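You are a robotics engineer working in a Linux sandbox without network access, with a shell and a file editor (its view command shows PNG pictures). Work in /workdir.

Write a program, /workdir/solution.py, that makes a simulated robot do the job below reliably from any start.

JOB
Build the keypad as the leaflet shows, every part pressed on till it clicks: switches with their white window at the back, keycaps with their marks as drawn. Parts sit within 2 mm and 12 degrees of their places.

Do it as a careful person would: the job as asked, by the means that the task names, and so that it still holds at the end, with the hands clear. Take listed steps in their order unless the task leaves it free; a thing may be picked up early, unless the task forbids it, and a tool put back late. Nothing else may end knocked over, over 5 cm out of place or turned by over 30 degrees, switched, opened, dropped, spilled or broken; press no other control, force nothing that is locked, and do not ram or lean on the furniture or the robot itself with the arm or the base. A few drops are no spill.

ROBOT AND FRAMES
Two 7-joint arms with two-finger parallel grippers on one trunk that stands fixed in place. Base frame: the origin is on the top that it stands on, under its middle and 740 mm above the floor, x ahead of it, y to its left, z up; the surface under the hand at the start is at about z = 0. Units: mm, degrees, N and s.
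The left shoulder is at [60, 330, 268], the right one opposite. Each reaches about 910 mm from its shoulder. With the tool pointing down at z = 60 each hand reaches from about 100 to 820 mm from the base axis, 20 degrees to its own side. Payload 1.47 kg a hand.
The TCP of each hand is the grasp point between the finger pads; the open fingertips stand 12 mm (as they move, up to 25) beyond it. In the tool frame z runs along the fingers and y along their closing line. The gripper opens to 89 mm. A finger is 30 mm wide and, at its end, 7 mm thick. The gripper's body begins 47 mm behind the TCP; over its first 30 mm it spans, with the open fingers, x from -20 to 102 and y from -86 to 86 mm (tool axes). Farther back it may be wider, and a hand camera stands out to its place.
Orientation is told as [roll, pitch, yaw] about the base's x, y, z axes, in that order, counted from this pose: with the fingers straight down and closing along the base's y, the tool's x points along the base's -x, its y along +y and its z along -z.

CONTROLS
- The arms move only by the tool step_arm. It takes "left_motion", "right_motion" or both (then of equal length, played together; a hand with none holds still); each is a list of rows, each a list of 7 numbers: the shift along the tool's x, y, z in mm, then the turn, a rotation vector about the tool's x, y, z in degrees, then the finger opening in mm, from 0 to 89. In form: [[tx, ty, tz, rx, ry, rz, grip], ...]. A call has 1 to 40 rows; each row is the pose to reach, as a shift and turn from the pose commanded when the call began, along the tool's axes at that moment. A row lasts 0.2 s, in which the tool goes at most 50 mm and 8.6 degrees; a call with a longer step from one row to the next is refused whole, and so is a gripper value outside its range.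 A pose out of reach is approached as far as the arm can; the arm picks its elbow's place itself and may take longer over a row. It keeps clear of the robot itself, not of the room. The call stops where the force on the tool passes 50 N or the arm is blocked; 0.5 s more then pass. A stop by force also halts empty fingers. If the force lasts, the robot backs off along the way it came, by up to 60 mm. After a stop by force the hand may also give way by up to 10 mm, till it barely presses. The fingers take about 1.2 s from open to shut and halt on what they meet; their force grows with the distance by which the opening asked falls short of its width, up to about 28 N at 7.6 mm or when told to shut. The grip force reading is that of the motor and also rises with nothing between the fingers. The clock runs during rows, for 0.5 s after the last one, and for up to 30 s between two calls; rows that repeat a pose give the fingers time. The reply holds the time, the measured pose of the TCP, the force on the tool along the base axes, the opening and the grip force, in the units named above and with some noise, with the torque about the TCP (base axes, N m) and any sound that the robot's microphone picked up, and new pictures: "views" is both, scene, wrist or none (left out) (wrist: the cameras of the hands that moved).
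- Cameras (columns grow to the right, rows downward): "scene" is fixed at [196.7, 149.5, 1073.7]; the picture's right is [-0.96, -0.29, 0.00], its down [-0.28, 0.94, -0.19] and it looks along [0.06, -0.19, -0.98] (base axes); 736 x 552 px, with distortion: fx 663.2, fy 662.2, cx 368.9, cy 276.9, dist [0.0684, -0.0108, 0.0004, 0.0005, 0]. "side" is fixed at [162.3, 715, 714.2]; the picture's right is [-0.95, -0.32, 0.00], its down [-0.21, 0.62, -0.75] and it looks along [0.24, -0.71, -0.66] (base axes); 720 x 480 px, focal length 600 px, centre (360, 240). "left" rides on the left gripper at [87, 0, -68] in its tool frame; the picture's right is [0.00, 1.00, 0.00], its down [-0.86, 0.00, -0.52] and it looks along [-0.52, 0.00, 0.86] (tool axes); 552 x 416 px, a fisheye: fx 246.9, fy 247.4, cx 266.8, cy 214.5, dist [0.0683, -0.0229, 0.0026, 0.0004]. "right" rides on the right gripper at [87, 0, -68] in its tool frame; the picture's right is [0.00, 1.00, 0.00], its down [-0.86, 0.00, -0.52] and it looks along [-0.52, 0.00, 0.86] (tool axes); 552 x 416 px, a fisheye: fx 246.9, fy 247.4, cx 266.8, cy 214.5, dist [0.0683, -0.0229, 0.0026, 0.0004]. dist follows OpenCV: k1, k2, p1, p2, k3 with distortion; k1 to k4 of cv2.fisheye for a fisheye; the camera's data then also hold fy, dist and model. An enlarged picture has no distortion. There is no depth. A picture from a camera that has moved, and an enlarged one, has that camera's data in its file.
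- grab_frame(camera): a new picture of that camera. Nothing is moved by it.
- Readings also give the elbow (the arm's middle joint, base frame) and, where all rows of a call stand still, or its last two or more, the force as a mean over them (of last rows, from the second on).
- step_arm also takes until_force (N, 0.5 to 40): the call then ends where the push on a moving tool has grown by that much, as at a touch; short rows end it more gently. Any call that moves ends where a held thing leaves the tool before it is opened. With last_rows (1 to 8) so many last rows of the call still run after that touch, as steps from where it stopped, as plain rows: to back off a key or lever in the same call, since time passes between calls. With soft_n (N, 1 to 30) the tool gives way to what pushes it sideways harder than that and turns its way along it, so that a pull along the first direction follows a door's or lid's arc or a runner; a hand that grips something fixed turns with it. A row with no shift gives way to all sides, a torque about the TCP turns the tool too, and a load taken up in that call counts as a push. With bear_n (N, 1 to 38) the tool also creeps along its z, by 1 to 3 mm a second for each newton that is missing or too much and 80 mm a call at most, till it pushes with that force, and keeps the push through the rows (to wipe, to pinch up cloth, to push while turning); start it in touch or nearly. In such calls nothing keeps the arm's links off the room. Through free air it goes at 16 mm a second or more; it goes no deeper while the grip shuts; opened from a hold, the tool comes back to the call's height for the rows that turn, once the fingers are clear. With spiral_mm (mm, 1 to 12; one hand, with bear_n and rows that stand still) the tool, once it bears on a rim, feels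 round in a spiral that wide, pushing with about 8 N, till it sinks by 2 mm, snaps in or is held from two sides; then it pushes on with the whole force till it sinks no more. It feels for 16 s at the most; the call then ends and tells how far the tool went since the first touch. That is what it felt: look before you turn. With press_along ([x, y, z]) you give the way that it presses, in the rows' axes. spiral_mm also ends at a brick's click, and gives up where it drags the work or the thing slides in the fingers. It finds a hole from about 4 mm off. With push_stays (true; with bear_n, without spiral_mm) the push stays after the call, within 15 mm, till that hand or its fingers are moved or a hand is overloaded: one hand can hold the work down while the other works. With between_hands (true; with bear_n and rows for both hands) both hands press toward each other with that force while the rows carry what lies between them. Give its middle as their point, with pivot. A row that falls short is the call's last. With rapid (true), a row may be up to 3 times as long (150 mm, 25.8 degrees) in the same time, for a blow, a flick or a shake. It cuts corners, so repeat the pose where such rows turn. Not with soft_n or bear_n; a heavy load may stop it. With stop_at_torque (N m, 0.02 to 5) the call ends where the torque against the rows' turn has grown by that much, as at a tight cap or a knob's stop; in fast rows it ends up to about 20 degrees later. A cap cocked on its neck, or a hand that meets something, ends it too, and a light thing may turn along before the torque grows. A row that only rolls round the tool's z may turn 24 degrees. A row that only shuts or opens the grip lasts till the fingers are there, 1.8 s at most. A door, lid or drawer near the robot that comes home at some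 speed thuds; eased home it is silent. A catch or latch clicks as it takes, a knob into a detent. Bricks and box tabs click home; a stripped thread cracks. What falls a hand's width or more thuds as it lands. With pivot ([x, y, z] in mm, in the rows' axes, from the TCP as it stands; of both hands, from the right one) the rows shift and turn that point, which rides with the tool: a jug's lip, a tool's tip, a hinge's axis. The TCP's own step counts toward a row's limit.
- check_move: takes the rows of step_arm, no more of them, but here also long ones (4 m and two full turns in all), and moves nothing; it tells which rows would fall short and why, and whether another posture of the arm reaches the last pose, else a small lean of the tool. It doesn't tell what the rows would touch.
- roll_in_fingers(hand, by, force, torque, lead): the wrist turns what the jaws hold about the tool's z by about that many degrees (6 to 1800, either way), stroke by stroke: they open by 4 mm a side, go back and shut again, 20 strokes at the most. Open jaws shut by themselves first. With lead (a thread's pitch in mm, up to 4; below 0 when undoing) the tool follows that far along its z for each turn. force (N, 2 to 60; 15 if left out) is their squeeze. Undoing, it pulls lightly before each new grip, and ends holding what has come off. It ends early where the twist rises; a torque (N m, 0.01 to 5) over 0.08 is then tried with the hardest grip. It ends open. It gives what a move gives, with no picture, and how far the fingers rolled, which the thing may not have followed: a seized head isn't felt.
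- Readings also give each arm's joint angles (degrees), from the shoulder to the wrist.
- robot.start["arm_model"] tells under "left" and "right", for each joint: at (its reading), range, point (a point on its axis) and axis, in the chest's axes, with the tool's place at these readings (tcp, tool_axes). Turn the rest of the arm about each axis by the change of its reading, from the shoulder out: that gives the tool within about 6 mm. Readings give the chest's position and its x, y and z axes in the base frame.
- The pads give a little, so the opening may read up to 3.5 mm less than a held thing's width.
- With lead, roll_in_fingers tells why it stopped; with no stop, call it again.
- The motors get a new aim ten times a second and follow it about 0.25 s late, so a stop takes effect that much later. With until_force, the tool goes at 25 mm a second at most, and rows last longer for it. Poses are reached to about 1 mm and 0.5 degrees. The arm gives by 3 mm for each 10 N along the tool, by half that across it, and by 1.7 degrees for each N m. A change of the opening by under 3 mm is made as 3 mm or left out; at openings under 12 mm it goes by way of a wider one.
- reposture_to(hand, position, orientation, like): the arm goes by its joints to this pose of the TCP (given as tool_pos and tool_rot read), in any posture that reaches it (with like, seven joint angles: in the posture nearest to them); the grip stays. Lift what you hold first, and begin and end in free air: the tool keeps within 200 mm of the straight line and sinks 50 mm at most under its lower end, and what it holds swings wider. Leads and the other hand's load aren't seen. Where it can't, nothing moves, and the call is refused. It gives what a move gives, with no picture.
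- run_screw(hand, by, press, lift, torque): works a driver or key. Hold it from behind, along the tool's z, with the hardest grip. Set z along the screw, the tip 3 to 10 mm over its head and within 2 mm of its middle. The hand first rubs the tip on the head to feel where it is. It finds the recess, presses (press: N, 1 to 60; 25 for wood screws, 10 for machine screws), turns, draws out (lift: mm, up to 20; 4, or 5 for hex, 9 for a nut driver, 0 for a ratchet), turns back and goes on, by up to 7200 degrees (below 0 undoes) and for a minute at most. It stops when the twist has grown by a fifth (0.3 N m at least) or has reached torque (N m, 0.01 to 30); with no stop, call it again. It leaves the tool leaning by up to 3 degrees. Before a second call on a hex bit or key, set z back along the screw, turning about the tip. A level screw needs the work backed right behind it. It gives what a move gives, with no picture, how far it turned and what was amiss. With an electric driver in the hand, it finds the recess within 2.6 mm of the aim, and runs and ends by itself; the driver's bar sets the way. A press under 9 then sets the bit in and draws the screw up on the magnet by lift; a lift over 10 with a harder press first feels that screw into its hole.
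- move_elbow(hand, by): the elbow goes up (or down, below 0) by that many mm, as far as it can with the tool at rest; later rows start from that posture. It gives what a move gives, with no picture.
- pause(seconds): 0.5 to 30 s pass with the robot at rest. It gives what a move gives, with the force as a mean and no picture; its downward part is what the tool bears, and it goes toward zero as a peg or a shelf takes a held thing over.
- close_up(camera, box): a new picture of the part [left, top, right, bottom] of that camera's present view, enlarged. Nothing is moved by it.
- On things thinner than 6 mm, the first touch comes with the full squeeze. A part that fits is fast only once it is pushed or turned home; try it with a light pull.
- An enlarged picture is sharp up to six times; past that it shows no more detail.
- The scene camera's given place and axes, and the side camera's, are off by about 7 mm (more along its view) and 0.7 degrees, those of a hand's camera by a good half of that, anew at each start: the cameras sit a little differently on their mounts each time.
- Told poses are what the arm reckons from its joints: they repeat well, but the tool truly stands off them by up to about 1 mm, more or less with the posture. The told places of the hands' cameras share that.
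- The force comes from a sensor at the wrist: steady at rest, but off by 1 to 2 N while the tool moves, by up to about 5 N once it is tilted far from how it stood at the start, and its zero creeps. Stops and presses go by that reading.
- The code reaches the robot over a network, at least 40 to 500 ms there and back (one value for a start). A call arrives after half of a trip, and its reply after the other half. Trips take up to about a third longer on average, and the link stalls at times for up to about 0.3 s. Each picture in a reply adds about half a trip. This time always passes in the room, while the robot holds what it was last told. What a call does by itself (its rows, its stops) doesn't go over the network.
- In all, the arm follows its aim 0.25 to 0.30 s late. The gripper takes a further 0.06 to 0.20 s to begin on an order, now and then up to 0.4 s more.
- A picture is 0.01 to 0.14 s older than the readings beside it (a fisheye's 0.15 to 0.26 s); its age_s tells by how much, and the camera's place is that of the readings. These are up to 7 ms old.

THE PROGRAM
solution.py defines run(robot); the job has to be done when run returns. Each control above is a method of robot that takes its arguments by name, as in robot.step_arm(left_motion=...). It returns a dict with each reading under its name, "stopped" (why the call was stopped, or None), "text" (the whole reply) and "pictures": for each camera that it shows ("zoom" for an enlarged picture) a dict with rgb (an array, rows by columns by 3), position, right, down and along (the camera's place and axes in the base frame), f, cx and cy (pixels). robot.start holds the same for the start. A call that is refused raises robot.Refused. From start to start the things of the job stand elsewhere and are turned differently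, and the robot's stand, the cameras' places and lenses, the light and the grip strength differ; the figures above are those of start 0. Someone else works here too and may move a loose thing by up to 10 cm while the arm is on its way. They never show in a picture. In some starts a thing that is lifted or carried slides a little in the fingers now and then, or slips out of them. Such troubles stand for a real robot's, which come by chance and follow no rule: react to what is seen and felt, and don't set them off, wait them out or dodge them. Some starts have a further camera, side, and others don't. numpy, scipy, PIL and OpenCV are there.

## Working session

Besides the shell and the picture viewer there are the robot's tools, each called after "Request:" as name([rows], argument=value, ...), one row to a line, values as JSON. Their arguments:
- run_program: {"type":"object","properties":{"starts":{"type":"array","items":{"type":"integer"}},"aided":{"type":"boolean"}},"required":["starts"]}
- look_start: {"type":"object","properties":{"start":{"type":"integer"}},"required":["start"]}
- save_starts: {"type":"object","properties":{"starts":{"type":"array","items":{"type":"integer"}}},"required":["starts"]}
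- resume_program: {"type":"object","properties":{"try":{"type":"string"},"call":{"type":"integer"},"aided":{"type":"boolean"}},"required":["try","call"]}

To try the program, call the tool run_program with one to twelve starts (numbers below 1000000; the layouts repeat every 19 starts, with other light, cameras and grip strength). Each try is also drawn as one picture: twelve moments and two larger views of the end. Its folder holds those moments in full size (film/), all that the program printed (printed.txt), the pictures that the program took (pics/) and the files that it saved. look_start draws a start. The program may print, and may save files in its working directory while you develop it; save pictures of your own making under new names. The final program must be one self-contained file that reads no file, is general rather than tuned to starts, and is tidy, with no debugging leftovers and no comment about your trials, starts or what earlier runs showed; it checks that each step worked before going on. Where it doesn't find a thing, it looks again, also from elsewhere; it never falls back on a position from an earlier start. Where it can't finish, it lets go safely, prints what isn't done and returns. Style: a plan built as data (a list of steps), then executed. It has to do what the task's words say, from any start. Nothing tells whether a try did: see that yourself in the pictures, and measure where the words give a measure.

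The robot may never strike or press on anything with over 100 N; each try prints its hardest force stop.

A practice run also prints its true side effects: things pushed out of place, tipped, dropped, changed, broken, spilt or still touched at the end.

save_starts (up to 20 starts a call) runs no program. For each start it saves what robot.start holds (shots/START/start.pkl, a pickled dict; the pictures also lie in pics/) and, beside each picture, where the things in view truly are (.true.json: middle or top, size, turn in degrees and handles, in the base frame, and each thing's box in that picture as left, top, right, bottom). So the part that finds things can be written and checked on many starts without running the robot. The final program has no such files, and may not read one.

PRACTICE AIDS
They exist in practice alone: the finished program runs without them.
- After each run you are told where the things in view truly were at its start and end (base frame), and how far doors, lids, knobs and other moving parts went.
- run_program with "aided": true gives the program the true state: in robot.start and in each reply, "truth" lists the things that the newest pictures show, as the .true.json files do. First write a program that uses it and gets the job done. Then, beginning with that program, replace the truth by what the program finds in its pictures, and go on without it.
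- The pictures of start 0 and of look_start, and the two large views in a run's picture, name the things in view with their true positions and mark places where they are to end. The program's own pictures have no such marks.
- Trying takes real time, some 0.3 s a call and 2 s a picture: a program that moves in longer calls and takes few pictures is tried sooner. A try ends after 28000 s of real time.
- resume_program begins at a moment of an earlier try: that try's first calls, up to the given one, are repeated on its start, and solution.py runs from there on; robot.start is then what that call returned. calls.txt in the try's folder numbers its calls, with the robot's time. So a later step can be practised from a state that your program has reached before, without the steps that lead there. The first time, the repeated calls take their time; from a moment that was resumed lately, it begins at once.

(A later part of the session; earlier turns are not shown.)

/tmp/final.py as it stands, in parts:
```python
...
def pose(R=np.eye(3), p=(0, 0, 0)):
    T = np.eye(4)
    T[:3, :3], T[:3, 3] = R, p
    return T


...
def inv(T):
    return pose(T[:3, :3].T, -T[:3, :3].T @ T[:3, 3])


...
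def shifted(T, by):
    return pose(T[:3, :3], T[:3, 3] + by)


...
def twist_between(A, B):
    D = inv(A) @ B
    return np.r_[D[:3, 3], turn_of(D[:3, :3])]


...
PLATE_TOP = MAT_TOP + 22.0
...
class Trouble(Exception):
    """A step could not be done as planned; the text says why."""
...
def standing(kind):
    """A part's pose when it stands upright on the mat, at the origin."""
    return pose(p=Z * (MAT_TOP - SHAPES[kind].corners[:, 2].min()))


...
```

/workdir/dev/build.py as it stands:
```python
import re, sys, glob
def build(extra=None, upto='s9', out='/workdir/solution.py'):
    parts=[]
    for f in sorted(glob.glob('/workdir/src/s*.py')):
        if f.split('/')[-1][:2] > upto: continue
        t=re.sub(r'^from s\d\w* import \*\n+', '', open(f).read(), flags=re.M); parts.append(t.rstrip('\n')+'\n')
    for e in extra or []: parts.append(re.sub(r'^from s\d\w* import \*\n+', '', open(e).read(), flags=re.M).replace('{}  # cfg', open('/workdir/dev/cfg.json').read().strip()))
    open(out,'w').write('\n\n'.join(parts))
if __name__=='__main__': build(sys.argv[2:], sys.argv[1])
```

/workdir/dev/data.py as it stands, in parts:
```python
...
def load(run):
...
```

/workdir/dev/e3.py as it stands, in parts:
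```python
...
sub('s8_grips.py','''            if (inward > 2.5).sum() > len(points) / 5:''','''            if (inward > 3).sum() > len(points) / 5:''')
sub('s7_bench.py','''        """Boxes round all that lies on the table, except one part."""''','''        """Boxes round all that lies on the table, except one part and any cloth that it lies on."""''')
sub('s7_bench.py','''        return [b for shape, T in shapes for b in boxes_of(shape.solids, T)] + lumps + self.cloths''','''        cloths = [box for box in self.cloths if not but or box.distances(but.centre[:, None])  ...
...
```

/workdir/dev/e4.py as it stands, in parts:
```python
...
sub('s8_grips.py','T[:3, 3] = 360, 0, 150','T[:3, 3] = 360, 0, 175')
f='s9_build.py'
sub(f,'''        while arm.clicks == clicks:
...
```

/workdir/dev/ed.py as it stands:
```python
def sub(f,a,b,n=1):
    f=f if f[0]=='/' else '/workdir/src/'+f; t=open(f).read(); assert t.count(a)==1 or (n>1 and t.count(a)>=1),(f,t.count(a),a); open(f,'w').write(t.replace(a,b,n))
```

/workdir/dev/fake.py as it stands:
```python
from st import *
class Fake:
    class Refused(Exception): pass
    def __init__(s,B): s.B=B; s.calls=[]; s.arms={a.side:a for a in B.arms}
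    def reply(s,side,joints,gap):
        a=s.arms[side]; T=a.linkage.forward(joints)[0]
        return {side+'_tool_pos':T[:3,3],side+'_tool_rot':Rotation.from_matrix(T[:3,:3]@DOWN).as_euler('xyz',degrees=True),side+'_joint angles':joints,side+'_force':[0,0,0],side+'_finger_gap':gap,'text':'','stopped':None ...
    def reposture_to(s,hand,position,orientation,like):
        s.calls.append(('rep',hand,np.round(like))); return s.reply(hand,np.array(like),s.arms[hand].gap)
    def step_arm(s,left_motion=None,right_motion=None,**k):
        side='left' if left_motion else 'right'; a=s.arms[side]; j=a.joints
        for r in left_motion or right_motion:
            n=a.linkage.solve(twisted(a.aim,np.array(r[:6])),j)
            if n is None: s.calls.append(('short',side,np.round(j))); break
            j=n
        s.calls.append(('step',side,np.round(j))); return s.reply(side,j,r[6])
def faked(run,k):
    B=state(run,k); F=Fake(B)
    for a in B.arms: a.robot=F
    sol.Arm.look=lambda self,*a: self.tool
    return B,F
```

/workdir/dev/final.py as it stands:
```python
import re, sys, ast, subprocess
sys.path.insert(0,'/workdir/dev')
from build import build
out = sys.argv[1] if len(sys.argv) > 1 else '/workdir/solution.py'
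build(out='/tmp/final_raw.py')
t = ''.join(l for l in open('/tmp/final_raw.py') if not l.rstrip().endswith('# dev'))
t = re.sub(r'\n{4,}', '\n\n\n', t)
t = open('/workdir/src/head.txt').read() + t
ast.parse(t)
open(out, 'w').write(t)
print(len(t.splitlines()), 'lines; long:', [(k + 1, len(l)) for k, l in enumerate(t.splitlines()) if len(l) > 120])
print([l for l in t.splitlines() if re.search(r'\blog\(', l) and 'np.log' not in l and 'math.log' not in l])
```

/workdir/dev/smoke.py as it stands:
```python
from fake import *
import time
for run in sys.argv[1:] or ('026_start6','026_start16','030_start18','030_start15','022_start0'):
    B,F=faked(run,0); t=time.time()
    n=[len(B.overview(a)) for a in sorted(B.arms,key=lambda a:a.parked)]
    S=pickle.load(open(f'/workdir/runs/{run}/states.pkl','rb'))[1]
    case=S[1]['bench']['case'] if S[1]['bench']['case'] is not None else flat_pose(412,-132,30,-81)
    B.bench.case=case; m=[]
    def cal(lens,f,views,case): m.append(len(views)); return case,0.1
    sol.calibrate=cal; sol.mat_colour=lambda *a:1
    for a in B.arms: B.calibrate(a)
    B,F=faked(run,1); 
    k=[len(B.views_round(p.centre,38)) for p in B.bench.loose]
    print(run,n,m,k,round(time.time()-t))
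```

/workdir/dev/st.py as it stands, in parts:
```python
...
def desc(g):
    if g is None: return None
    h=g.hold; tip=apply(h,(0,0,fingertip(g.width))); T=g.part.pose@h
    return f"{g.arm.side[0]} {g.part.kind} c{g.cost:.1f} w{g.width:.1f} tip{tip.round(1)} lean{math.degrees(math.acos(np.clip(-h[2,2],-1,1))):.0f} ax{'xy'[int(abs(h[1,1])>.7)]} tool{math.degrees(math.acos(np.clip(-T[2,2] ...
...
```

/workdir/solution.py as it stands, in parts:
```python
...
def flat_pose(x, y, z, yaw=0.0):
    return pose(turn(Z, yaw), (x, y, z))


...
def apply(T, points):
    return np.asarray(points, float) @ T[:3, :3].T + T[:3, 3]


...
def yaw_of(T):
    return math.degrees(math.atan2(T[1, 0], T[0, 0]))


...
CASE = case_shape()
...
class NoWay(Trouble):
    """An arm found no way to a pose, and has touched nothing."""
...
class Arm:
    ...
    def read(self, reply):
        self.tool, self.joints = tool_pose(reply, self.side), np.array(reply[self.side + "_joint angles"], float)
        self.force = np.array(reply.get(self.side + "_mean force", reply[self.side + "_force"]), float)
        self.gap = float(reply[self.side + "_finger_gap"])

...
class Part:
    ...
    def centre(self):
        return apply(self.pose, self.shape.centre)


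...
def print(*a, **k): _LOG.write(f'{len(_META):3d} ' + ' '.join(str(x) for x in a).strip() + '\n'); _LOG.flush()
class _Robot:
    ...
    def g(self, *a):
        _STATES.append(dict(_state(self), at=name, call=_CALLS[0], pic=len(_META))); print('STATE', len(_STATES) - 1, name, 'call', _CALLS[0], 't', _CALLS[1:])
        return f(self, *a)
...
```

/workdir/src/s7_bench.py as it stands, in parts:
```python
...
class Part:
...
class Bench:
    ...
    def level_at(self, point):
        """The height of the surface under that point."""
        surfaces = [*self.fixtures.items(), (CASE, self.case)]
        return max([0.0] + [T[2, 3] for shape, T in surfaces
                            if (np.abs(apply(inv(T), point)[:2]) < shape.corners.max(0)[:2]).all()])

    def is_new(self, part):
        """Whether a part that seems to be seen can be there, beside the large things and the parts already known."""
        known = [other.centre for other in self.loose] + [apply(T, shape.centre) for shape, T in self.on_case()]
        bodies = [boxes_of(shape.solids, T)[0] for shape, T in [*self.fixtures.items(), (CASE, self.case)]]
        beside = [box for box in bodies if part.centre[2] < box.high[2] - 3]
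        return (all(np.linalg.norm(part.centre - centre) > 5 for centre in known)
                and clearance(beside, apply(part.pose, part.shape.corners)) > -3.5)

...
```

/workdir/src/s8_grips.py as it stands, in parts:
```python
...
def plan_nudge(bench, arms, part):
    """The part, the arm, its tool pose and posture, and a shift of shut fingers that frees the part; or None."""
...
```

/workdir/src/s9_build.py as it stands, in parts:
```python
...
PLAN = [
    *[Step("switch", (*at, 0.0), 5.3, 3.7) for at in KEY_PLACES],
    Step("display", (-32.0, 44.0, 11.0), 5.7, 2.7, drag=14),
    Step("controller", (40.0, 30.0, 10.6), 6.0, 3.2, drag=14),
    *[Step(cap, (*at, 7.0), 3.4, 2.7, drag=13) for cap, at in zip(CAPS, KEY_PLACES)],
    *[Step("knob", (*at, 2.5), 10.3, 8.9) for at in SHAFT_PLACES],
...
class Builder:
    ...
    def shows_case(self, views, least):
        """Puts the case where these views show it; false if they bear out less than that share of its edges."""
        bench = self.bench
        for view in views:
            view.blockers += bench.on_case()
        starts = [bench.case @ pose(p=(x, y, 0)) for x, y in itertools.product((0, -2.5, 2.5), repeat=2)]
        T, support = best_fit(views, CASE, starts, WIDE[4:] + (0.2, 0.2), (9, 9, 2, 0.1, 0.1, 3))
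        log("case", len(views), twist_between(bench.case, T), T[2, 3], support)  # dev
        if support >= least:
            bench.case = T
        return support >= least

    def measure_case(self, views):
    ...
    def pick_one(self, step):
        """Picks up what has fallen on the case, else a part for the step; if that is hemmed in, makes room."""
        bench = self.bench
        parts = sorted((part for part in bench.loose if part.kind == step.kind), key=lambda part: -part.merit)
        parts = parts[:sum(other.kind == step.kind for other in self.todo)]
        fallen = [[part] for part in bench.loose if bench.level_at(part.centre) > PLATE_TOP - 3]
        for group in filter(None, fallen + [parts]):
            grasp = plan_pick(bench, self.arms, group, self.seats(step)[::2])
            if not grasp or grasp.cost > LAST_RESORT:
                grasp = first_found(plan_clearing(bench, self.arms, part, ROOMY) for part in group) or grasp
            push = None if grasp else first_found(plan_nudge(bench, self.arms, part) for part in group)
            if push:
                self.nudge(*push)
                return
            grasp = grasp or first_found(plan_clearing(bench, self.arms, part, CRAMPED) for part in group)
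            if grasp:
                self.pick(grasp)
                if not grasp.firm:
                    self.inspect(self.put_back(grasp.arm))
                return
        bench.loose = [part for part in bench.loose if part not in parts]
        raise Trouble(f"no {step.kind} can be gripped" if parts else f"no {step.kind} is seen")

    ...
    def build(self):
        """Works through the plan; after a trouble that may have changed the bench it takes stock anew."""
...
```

```bash
cd /workdir; cp bak/final_v2.py solution.py; ls runs/054_start145 runs/053* 2>/dev/null | head -20; grep -v "press \|^ *[0-9]* case\|STATE" runs/054_start145/log.txt | cut -c1-220 | tail -120
```

```text
runs/054_start145:
calls.txt
film
film.png
log.txt
pics
printed.txt
solution.py
 15 calibrated left 4 0.27 [380.1   26.95  29.19] 98.64 0.14
 20 calibrated right 4 0.14 [380.3   27.19  29.52] 99.01 0.13
 20 room -585.0 604.5 531.0 3 [(np.float64(0.96), 327.0, 330.0), (np.float64(0.94), 198.0, -268.0), (np.float64(0.93), 336.0, -278.0), (np.float64(0.91), 340.0, -195.0), (np.float64(0.9), 484.0, 69.0), (np.float64(0.9), 
 23 inspect 3 [327. 330.   5.] controller 0.8 0.2 [325.9  330.59  15.53] 0.71 -64.39
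 26 inspect 3 [516.  301.5   5. ] switch 0.74 0.05 [517.76 301.67   8.81] 147.88 96.63
 29 inspect 3 [484.5  69.   13. ] display 0.87 0.29 [484.39  62.54  11.68] 29.66 88.17
 32 inspect 3 [ 297. -129.   13.] white cap 0.71 0.11 [ 297.88 -128.89    7.75] 0.32 53.91
 35 inspect 3 [ 387. -129.   13.] knob 0.8 0.13 [ 387.26 -129.94    8.1 ] 0.74 119.29
 38 inspect 3 [ 340.5 -141.    13. ] grey cap 0.85 0.1 [ 340.39 -139.8     8.08] 0.23 -89.87
 41 inspect 3 [ 340.5 -195.    13. ] red cap 0.92 0.13 [ 340.41 -194.91    8.01] 0.47 -89.8
 44 inspect 3 [ 259.5 -207.    13. ] green cap 0.92 0.14 [ 254.23 -203.97    7.88] 0.3 1.32
 47 inspect 3 [ 198.  -268.5    5. ] yellow cap 0.81 0.0 [ 201.63 -266.6     9.3 ] 98.69 -168.89
 50 inspect 3 [ 336.  -277.5   13. ] blue cap 0.92 0.15 [ 335.53 -277.03    7.84] 0.08 -69.9
 53 inspect 3 [ 388.5 -282.    13. ] knob 0.81 0.15 [ 388.27 -281.07    7.36] 0.07 135.18
 56 inspect 3 [379.5  13.5  35. ] switch 0.77 0.08 [380.14  13.95  29.84] 0.28 99.1
 59 inspect 3 [382.5  -6.   35. ] switch 0.8 0.08 [383.16  -4.68  29.59] 0.2 98.98
 62 inspect 3 [429. -18.  35.] switch 0.81 0.08 [428.6  -16.99  30.34] 0.1 98.89
 65 inspect 3 [426.   -1.5  35. ] switch 0.79 0.08 [425.61   1.25  31.45] 0.04 98.66
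 68 inspect 3 [390.  -25.5  35. ] switch 0.79 0.08 [386.19 -23.61  30.04] 0.17 98.65
 68 ==== step switch (-51.05, 2.0, 0.0)
 68 pressed False 2.4 [-2.83 -1.97 33.23]
 70 seated [ 0.19  0.09  0.22  0.13  0.17 -0.45] 0.77
 70 pressed False 2.2 [-2.66 -3.18 32.1 ]
 72 seated [ 0.17  0.05  0.13  0.18  0.14 -0.47] 0.77
 72 pressed False 1.9 [-3.   -3.17 32.15]
 74 seated [ 0.16  0.07  0.12  0.1   0.07 -0.45] 0.77
 74 ==== step switch (-32.0, 2.0, 0.0)
 74 pressed False 2.2 [-2.35 -2.67 32.64]
 76 seated [0.12 0.06 0.22 0.08 0.07 0.11] 0.79
 76 pressed False 2.2 [-2.55 -2.47 32.63]
 78 seated [ 0.1  -0.13  0.68  2.    0.13 -0.08] 0.77
 78 pressed False 3.0 [-2.63 -3.94 33.62]
 80 seated [0.1  0.04 0.19 0.02 0.03 0.05] 0.77
 80 ==== step switch (-12.95, 2.0, 0.0)
 80 pick right switch [380.14  13.95  30.99] 0.28 3.86 14.3 [7.5  0.   2.03] [ 0.  0. -1.]
 82 refit 0.77 0.75 [ 1.99 -2.21 -0.23 -0.21  0.07  0.25]
 82 arrived [ 0.49  0.18  0.45 -0.1  -0.08  0.15] [-0.3  0.1 -0.1]
 82 shut [-0.68 -0.11 -0.75 -0.1  -0.08  0.15] 14.1 14.3 [-0.71 -0.03 -0.08]
 83 held 14.1 [ 0.16 -0.05  2.28] [ 0.1  -0.1  -0.06] 0.39 [0.39, 0.34, 0.39]
 83 REPLY right 2111 ['stopped in row 3 (right hand): the held thing left the tool; the commanded pose is now the measured one']
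 83 Trouble: the switch slipped out of the right hand.
 93 room -583.5 604.5 531.0 3 [(np.float64(0.96), 328.0, 330.0), (np.float64(0.94), 390.0, -280.0), (np.float64(0.92), 336.0, -274.0), (np.float64(0.92), 198.0, -267.0), (np.float64(0.92), 340.0, -194.0), (np.float64(0.8
 96 inspect 3 [360.  556.5   5. ] None 0.0 0.0
 99 inspect 3 [223.5 -52.5  33.5] switch 0.8 0.08 [227.18 -46.24  29.23] 0.1 -2.7
102 inspect 3 [243.  -54.   33.5] switch 0.79 0.07 [246.04 -47.46  30.65] 0.04 -2.49
105 inspect 3 [258.   -7.5  33.5] switch 0.77 0.08 [266.64  -5.06  29.68] 0.12 -2.42
105 ==== step switch (-12.95, 2.0, 0.0)
105 pressed False 2.4 [-3.16  4.32 32.16]
107 seated [ 0.07  0.06  0.36  0.26 -0.17  0.21] 0.8
107 pressed False 2.3 [-2.15  4.65 33.34]
109 seated [ 0.02  0.06  0.24  0.21 -0.11  0.21] 0.8
109 pressed False 2.3 [-2.43  4.12 32.51]
111 seated [ 0.02  0.05  0.21  0.06 -0.16  0.14] 0.8
111 ==== step switch (-51.05, -40.9, 0.0)
111 pressed False 1.7 [-1.45  4.67 33.18]
113 seated [ 0.13  0.03  0.22  0.04  0.1  -0.43] 0.8
113 pressed False 1.6 [-1.89  4.54 33.14]
115 seated [ 0.15  0.07  0.38  0.09  0.19 -0.34] 0.8
115 pressed False 2.5 [-1.9   5.05 32.34]
117 seated [ 0.16  0.08  0.29  0.21  0.06 -0.38] 0.81
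117 ==== step switch (-32.0, -40.9, 0.0)
117 pressed True 2.9 [-0.65  2.02  9.01]
119 seated [ 0.19 -0.02  0.34  0.18  0.05  0.07] 0.74
119 ==== step switch (-12.95, -40.9, 0.0)
119 pick right switch [518.36 301.74   7.84] 147.88 12.18 13.6 [ 0.   12.    0.98] [-0. -0.  1.]
121 refit 0.57 0.55 [  0.3    2.77  -1.08 -15.91  -2.71   3.61]
121 Trouble: the switch isn't as it was.
```

```bash
cd /workdir/dev; echo '{}' > cfg.json; python - <<'E'
from ed import sub
sub('s9_build.py','''        if support >= least:
            bench.case = T
        return support >= least
''','''        if support >= least:
            bench.move_case(T)
        return support >= least
''')
sub('s7_bench.py','''    def is_new(self, part):''','''    def riders(self):
        """The loose parts that lie on the case."""
        return [part for part in self.loose if self.level_at(part.centre) > PLATE_TOP - 3]

    def move_case(self, T):
        for part in self.riders():
            part.pose = T @ inv(self.case) @ part.pose
        self.case = T

    def is_new(self, part):''')
sub('s9_build.py','''        fallen = [[part] for part in bench.loose if bench.level_at(part.centre) > PLATE_TOP - 3]
        for group in filter(None, fallen + [parts]):''','''        for group in filter(None, [[part] for part in bench.riders()] + [parts]):''')
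E
cat > t_v3.py <<'E'
from fake import *
B,F=faked('041_start12',6); b=B.bench
p=Part('switch',b.case@pose(p=(-12.95,2,0))); q=b.loose[0]; q0=q.pose.copy(); b.loose.append(p)
b.move_case(shifted(b.case,np.array([2,-2.2,0]))); print(twist_between(b.case@pose(p=(-12.95,2,0)),p.pose).round(3),np.abs(q.pose-q0).max())
T=pickle.load(open('/tmp/w/gapT.pkl','rb')); b.loose=[x for x in b.loose if x.kind!='switch']+[Part('switch',T)]
B.pick=lambda g: print('pick',desc(g),g.firm); B.put_back=lambda a: print('put back'); B.inspect=lambda p: print('inspect'); B.nudge=lambda *a: print('nudge',len(a))
B.pick_one(PLAN[5])
pc=sol.plan_clearing; pp=sol.plan_pick; sol.plan_clearing=lambda *a: None; sol.plan_pick=lambda *a: None
b.loose[-1].pose=pose(p=(380,200,0))@standing('switch'); B.pick_one(PLAN[5])
n=[0,0]
def stock(): n[0]+=1
def fit(s):
    n[1]+=1
    if n[1] in (2,3): B.arms[0].held=p; raise NoWay('x')
    if n[1]==5: B.arms[0].held=None; raise NoWay('y')
    if n[1]==7: raise Trouble('z')
B.take_stock,B.fit=stock,fit; k=len(B.todo); B.build(); print(n,k,B.todo)
E
export OMP_NUM_THREADS=1 OPENBLAS_NUM_THREADS=1; timeout 100 python t_v3.py; cd ..; python dev/final.py; cd dev; timeout 120 python smoke.py | grep -v calibrated | tail -8; cd ..; diff bak/final_v2.py solution.py; awk 'length>120' solution.py | wc -l
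```

```text
[-0.  0. -0. -0.  0. -0.] 0.0
STATE 0 pick_one call 0 t []
pick r switch c2.8 w16.8 tip[-4.6  1.6 -3. ] lean98 axx tool0 J3,5=3,-3 False
put back
inspect
STATE 1 pick_one call 0 t []
2331 lines; long: []
[]
026_start6 [6, 4] [4, 3] [3, 3, 3, 3, 3, 3, 3, 3, 3, 3, 3, 3, 3, 3, 3, 3] 4
026_start16 [6, 4] [4, 3] [3, 3, 3, 3, 3, 3, 3, 3, 3, 3, 3, 3, 3, 3, 3, 3] 4
030_start18 [6, 4] [2, 4] [] 0
030_start15 [6, 4] [4, 2] [] 0
022_start0 [6, 4] [4, 3] [3, 3, 3, 3, 3, 3, 3, 3, 3, 3, 3, 3, 3, 3, 3, 3] 3
991a992,995
> class NoWay(Trouble):
>     """An arm found no way to a pose, and has touched nothing."""
> 
> 
1298c1302
<         raise Trouble(f"the {self.side} arm finds no clear way to {T[:3, 3].round()}")
---
>         raise NoWay(f"the {self.side} arm finds no clear way to {T[:3, 3].round()}")
1463a1468,1476
>     def riders(self):
>         """The loose parts that lie on the case."""
>         return [part for part in self.loose if self.level_at(part.centre) > PLATE_TOP - 3]
> 
>     def move_case(self, T):
>         for part in self.riders():
>             part.pose = T @ inv(self.case) @ part.pose
>         self.case = T
> 
1543a1557,1560
> # Manners of rough grip: the tool's leans about its y and x, how far the fingertips stop short of the part's
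> # far side, and the least share of the part that the pads cover.
> ROOMY = [(0, 0), (-20, 0), (20, 0)], range(-2, 9), 1 / 5
> CRAMPED = list(itertools.product((0, -20, 20, -40, 40), (0, -15, 15))), range(-2, 15), 1 / 8
1591c1608
< def rough_grips(part):
---
> def rough_grips(part, leans, shorts, share):
1594,1595c1611,1612
<     for way, (yaw, lean) in enumerate(itertools.product(range(0, 180, 10), (0, -20, 20))):
<         R = part.pose[:3, :3].T @ turn(Z, yaw) @ DOWN @ turn(Y, lean)
---
>     for way, (yaw, (lean, cant)) in enumerate(itertools.product(range(0, 180, 10), leans)):
>         R = part.pose[:3, :3].T @ turn(Z, yaw) @ DOWN @ turn(Y, lean) @ turn(X, cant)
1597c1614
<         for aside, short in itertools.product(range(-15, 16, 3), range(-2, 9)):
---
>         for aside, short in itertools.product(range(-15, 16, 3), shorts):
1600c1617
<             if (inward > 3).sum() > len(points) / 5:
---
>             if (inward > 3).sum() > len(points) * share:
1734c1751
< def plan_clearing(bench, arms, part):
---
> def plan_clearing(bench, arms, part, manner):
1738c1755
<             choices = rough_grips(other)
---
>             choices = rough_grips(other, *manner)
1747c1764
<     """The arm, tool pose and posture from which shut fingers push a part to a freer place, and the shift; or None."""
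---
>     """The part, the arm, its tool pose and posture, and a shift of shut fingers that frees the part; or None."""
1767c1784
<             return *found, shift
---
>             return part, *found, shift
1844a1862,1865
> def first_found(results):
>     return next(filter(None, results), None)
> 
> 
1882c1903
<                 views += arm.look_from([next(filter(None, found), None)], point, 100)
---
>                 views += arm.look_from([first_found(found)], point, 100)
1983c2004
<             bench.case = T
---
>             bench.move_case(T)
2118,2119c2139
<         fallen = [[part] for part in bench.loose if bench.level_at(part.centre) > PLATE_TOP - 3]
<         for group in filter(None, fallen + [parts]):
---
>         for group in filter(None, [[part] for part in bench.riders()] + [parts]):
2122c2142,2147
<                 grasp = next(filter(None, (plan_clearing(bench, self.arms, part) for part in group)), grasp)
---
>                 grasp = first_found(plan_clearing(bench, self.arms, part, ROOMY) for part in group) or grasp
>             push = None if grasp else first_found(plan_nudge(bench, self.arms, part) for part in group)
>             if push:
>                 self.nudge(*push)
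>                 return
>             grasp = grasp or first_found(plan_clearing(bench, self.arms, part, CRAMPED) for part in group)
2128,2132d2152
<             for part in group:
<                 push = plan_nudge(bench, self.arms, part)
<                 if push:
<                     self.nudge(part, *push)
<                     return
2278c2298
<         """Works through the plan; after any trouble it takes stock anew before it tries again."""
---
>         """Works through the plan; after a trouble that may have changed the bench it takes stock anew."""
2283a2304
>                     unsure = False
2286c2307
<                 failures, unsure = 0, False
---
>                 failures = 0
2289c2310,2311
<                 failures, unsure = failures + 1, True
---
>                 harmless = isinstance(trouble, NoWay) and failures < 3 and any(arm.held for arm in self.arms)
>                 failures, unsure = failures + 1, unsure or not harmless
0
Traceback (most recent call last):
  File "/workdir/dev/t_v3.py", line 9, in <module>
    b.loose[-1].pose=pose(p=(380,200,0))@standing('switch'); B.pick_one(PLAN[5])
                                                             ~~~~~~~~~~^^^^^^^^^
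  File "/tmp/w/sol.py", line 2401, in g
    return f(self, *a)
  File "/tmp/w/sol.py", line 2167, in pick_one
    raise Trouble(f"no {step.kind} can be gripped" if parts else f"no {step.kind} is seen")
sol.Trouble: no switch can be gripped
```

```bash
cd /workdir/dev; sed -i "s/b.loose\[-1\].pose=pose(p=(380,200,0))@standing('switch')/b.loose[-1].pose=flat_pose(*apply(b.case,(CASE.corners[:,0].max()+9,0,0))[:2],0,yaw_of(b.case))@standing('switch')/" t_v3.py; export OMP_NUM_THREADS=1 OPENBLAS_NUM_THREADS=1; timeout 100 python t_v3.py; cd ..; python dev/final.py; python -m pyflakes solution.py 2>/dev/null | head; grep -n "# dev\|log(" solution.py | grep -v "np.log\|math.log"; cp solution.py bak/final_v3.py; cp -r src bak/src_ctx11b
```

```text
[-0.  0. -0. -0.  0. -0.] 0.0
STATE 0 pick_one call 0 t []
pick r switch c2.8 w16.8 tip[-4.6  1.6 -3. ] lean98 axx tool0 J3,5=3,-3 False
put back
inspect
STATE 1 pick_one call 0 t []
2331 lines; long: []
[]
Traceback (most recent call last):
  File "/workdir/dev/t_v3.py", line 9, in <module>
    b.loose[-1].pose=flat_pose(*apply(b.case,(CASE.corners[:,0].max()+9,0,0))[:2],0,yaw_of(b.case))@standing('switch'); B.pick_one(PLAN[5])
                                                                                                                        ~~~~~~~~~~^^^^^^^^^
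  File "/tmp/w/sol.py", line 2401, in g
    return f(self, *a)
  File "/tmp/w/sol.py", line 2167, in pick_one
    raise Trouble(f"no {step.kind} can be gripped" if parts else f"no {step.kind} is seen")
sol.Trouble: no switch can be gripped
```

```bash
cd /workdir/dev; python - <<'E'
t=open('t_v3.py').read()
a=t.index("b.loose[-1].pose=flat_pose"); z=t.index("n=[0,0]")
t=t[:a]+'''sw=b.loose[-1]
for d in (1,0),(-1,0),(0,1),(0,-1):
    sw.pose=flat_pose(*apply(b.case,np.r_[d,0]*(CASE.corners.max(0)+9))[:2],0,yaw_of(b.case))@standing('switch'); b.loose=[sw]
    try: B.pick_one(PLAN[5])
    except Trouble as e: print(d,sw.centre.round(),e)
'''+t[z:]
open('t_v3.py','w').write(t)
E
export OMP_NUM_THREADS=1 OPENBLAS_NUM_THREADS=1; timeout 100 python t_v3.py; grep -n "def nudge" ../solution.py
```

```text
[-0.  0. -0. -0.  0. -0.] 0.0
STATE 0 pick_one call 0 t []
pick r switch c2.8 w16.8 tip[-4.6  1.6 -3. ] lean98 axx tool0 J3,5=3,-3 False
put back
inspect
STATE 1 pick_one call 0 t []
(1, 0) [368. 108.  17.] no switch can be gripped
STATE 2 pick_one call 0 t []
(-1, 0) [394. -57.  17.] no switch can be gripped
STATE 3 pick_one call 0 t []
(0, 1) [310.  14.  17.] no switch can be gripped
STATE 4 pick_one call 0 t []
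(0, -1) [453.  37.  17.] no switch can be gripped
    ==== step switch (-12.95, 2.0, 0.0)
    ==== step switch (-51.05, -40.9, 0.0)
Trouble: x.
    ==== step switch (-51.05, -40.9, 0.0)
Trouble: x.
    ==== step switch (-51.05, -40.9, 0.0)
    ==== step switch (-32.0, -40.9, 0.0)
Trouble: y.
    ==== step switch (-32.0, -40.9, 0.0)
    ==== step switch (-12.95, -40.9, 0.0)
Trouble: z.
    ==== step switch (-12.95, -40.9, 0.0)
    ==== step display (-32.0, 44.0, 11.0)
    ==== step controller (40.0, 30.0, 10.6)
    ==== step red cap (-51.05, 2.0, 7.0)
    ==== step white cap (-32.0, 2.0, 7.0)
    ==== step blue cap (-12.95, 2.0, 7.0)
    ==== step yellow cap (-51.05, -40.9, 7.0)
    ==== step grey cap (-32.0, -40.9, 7.0)
    ==== step green cap (-12.95, -40.9, 7.0)
    ==== step knob (24.0, -34.0, 2.5)
    ==== step knob (54.0, -34.0, 2.5)
[3, 18] 14 []
2075:    def nudge(self, part, arm, T, joints, shift):
```

```bash
cd /workdir/dev; sed -i 's/for d in (1,0),(-1,0),(0,1),(0,-1):/for d in (1,.6),(-1,.6),(.6,1),(.6,-1):/' t_v3.py; export OMP_NUM_THREADS=1 OPENBLAS_NUM_THREADS=1; timeout 100 python t_v3.py | grep -v "===="; cmp ../solution.py ../bak/final_v3.py && echo v3
```

```text
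[-0.  0. -0. -0.  0. -0.] 0.0
STATE 0 pick_one call 0 t []
pick r switch c2.8 w16.8 tip[-4.6  1.6 -3. ] lean98 axx tool0 J3,5=3,-3 False
put back
inspect
STATE 1 pick_one call 0 t []
(1, 0.6) [325. 102.  17.] no switch can be gripped
STATE 2 pick_one call 0 t []
(-1, 0.6) [351. -64.  17.] no switch can be gripped
STATE 3 pick_one call 0 t []
(0.6, 1) [302.  64.  17.] no switch can be gripped
STATE 4 pick_one call 0 t []
(0.6, -1) [445.  87.  17.] no switch can be gripped
Trouble: x.
Trouble: x.
Trouble: y.
Trouble: z.
[3, 18] 14 []
v3
```

```bash
cd /workdir/dev; cat > t_nu.py <<'E'
from fake import *
B,F=faked('041_start12',6); b=B.bench; sw=Part('switch',pose())
print(CASE.corners.max(0),CASE.corners.min(0))
B.nudge=lambda *a: print('nudge',len(a),a[0].kind,a[-1].round())
sol.plan_clearing=lambda *a: None; sol.plan_pick=lambda *a: None
for d,e in ((1,.6),9),((1,.6),11),((1,.9),11),((.9,1),11),((-1,.9),14),((.9,-1),14):
    m=CASE.corners.max(0); off=np.r_[d,0]*m+np.r_[(np.abs(d)==1)*np.sign(d)*e,0]
    sw.pose=flat_pose(*apply(b.case,off)[:2],0,yaw_of(b.case))@standing('switch'); b.loose=[sw]
    print(d,e,sw.centre.round(),plan_nudge(b,B.arms,sw) is not None)
    try: B.pick_one(PLAN[5])
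    except Trouble as x: print(x)
E
export OMP_NUM_THREADS=1 OPENBLAS_NUM_THREADS=1; timeout 100 python t_nu.py | grep -v STATE
```

```text
[74.65 63.6  13.1 ] [-74.65 -63.6  -20.1 ]
(1, 0.6) 9 [329. 105.  17.] False
no switch can be gripped
(1, 0.6) 11 [328. 107.  17.] False
no switch can be gripped
(1, 0.9) 11 [309. 104.  17.] False
no switch can be gripped
(0.9, 1) 11 [295.  83.  17.] False
no switch can be gripped
(-1, 0.9) 14 [337. -69.  17.] False
no switch can be gripped
(0.9, -1) 14 [445. 106.  17.] False
no switch can be gripped
```

```bash
cd /workdir/dev; cat > t_nu.py <<'E'
from fake import *
B,F=faked('041_start12',6); b=B.bench
B.nudge=lambda *a: print('nudge',len(a),a[0].kind,a[1].side,a[-1].round())
sol.plan_clearing=lambda *a: None; sol.plan_pick=lambda *a: None
sw=Part('switch',pose(p=(330,-150,0))@standing('switch')); b.loose=[sw,Part('red cap',pose(p=(330,-168,0))@standing('red cap'))]
B.pick_one(PLAN[5])
E
export OMP_NUM_THREADS=1 OPENBLAS_NUM_THREADS=1; timeout 100 python t_nu.py | grep -v STATE; cmp ../solution.py ../bak/final_v3.py && echo v3
```

```text
nudge 5 switch left [45.  0.  0.]
v3
```

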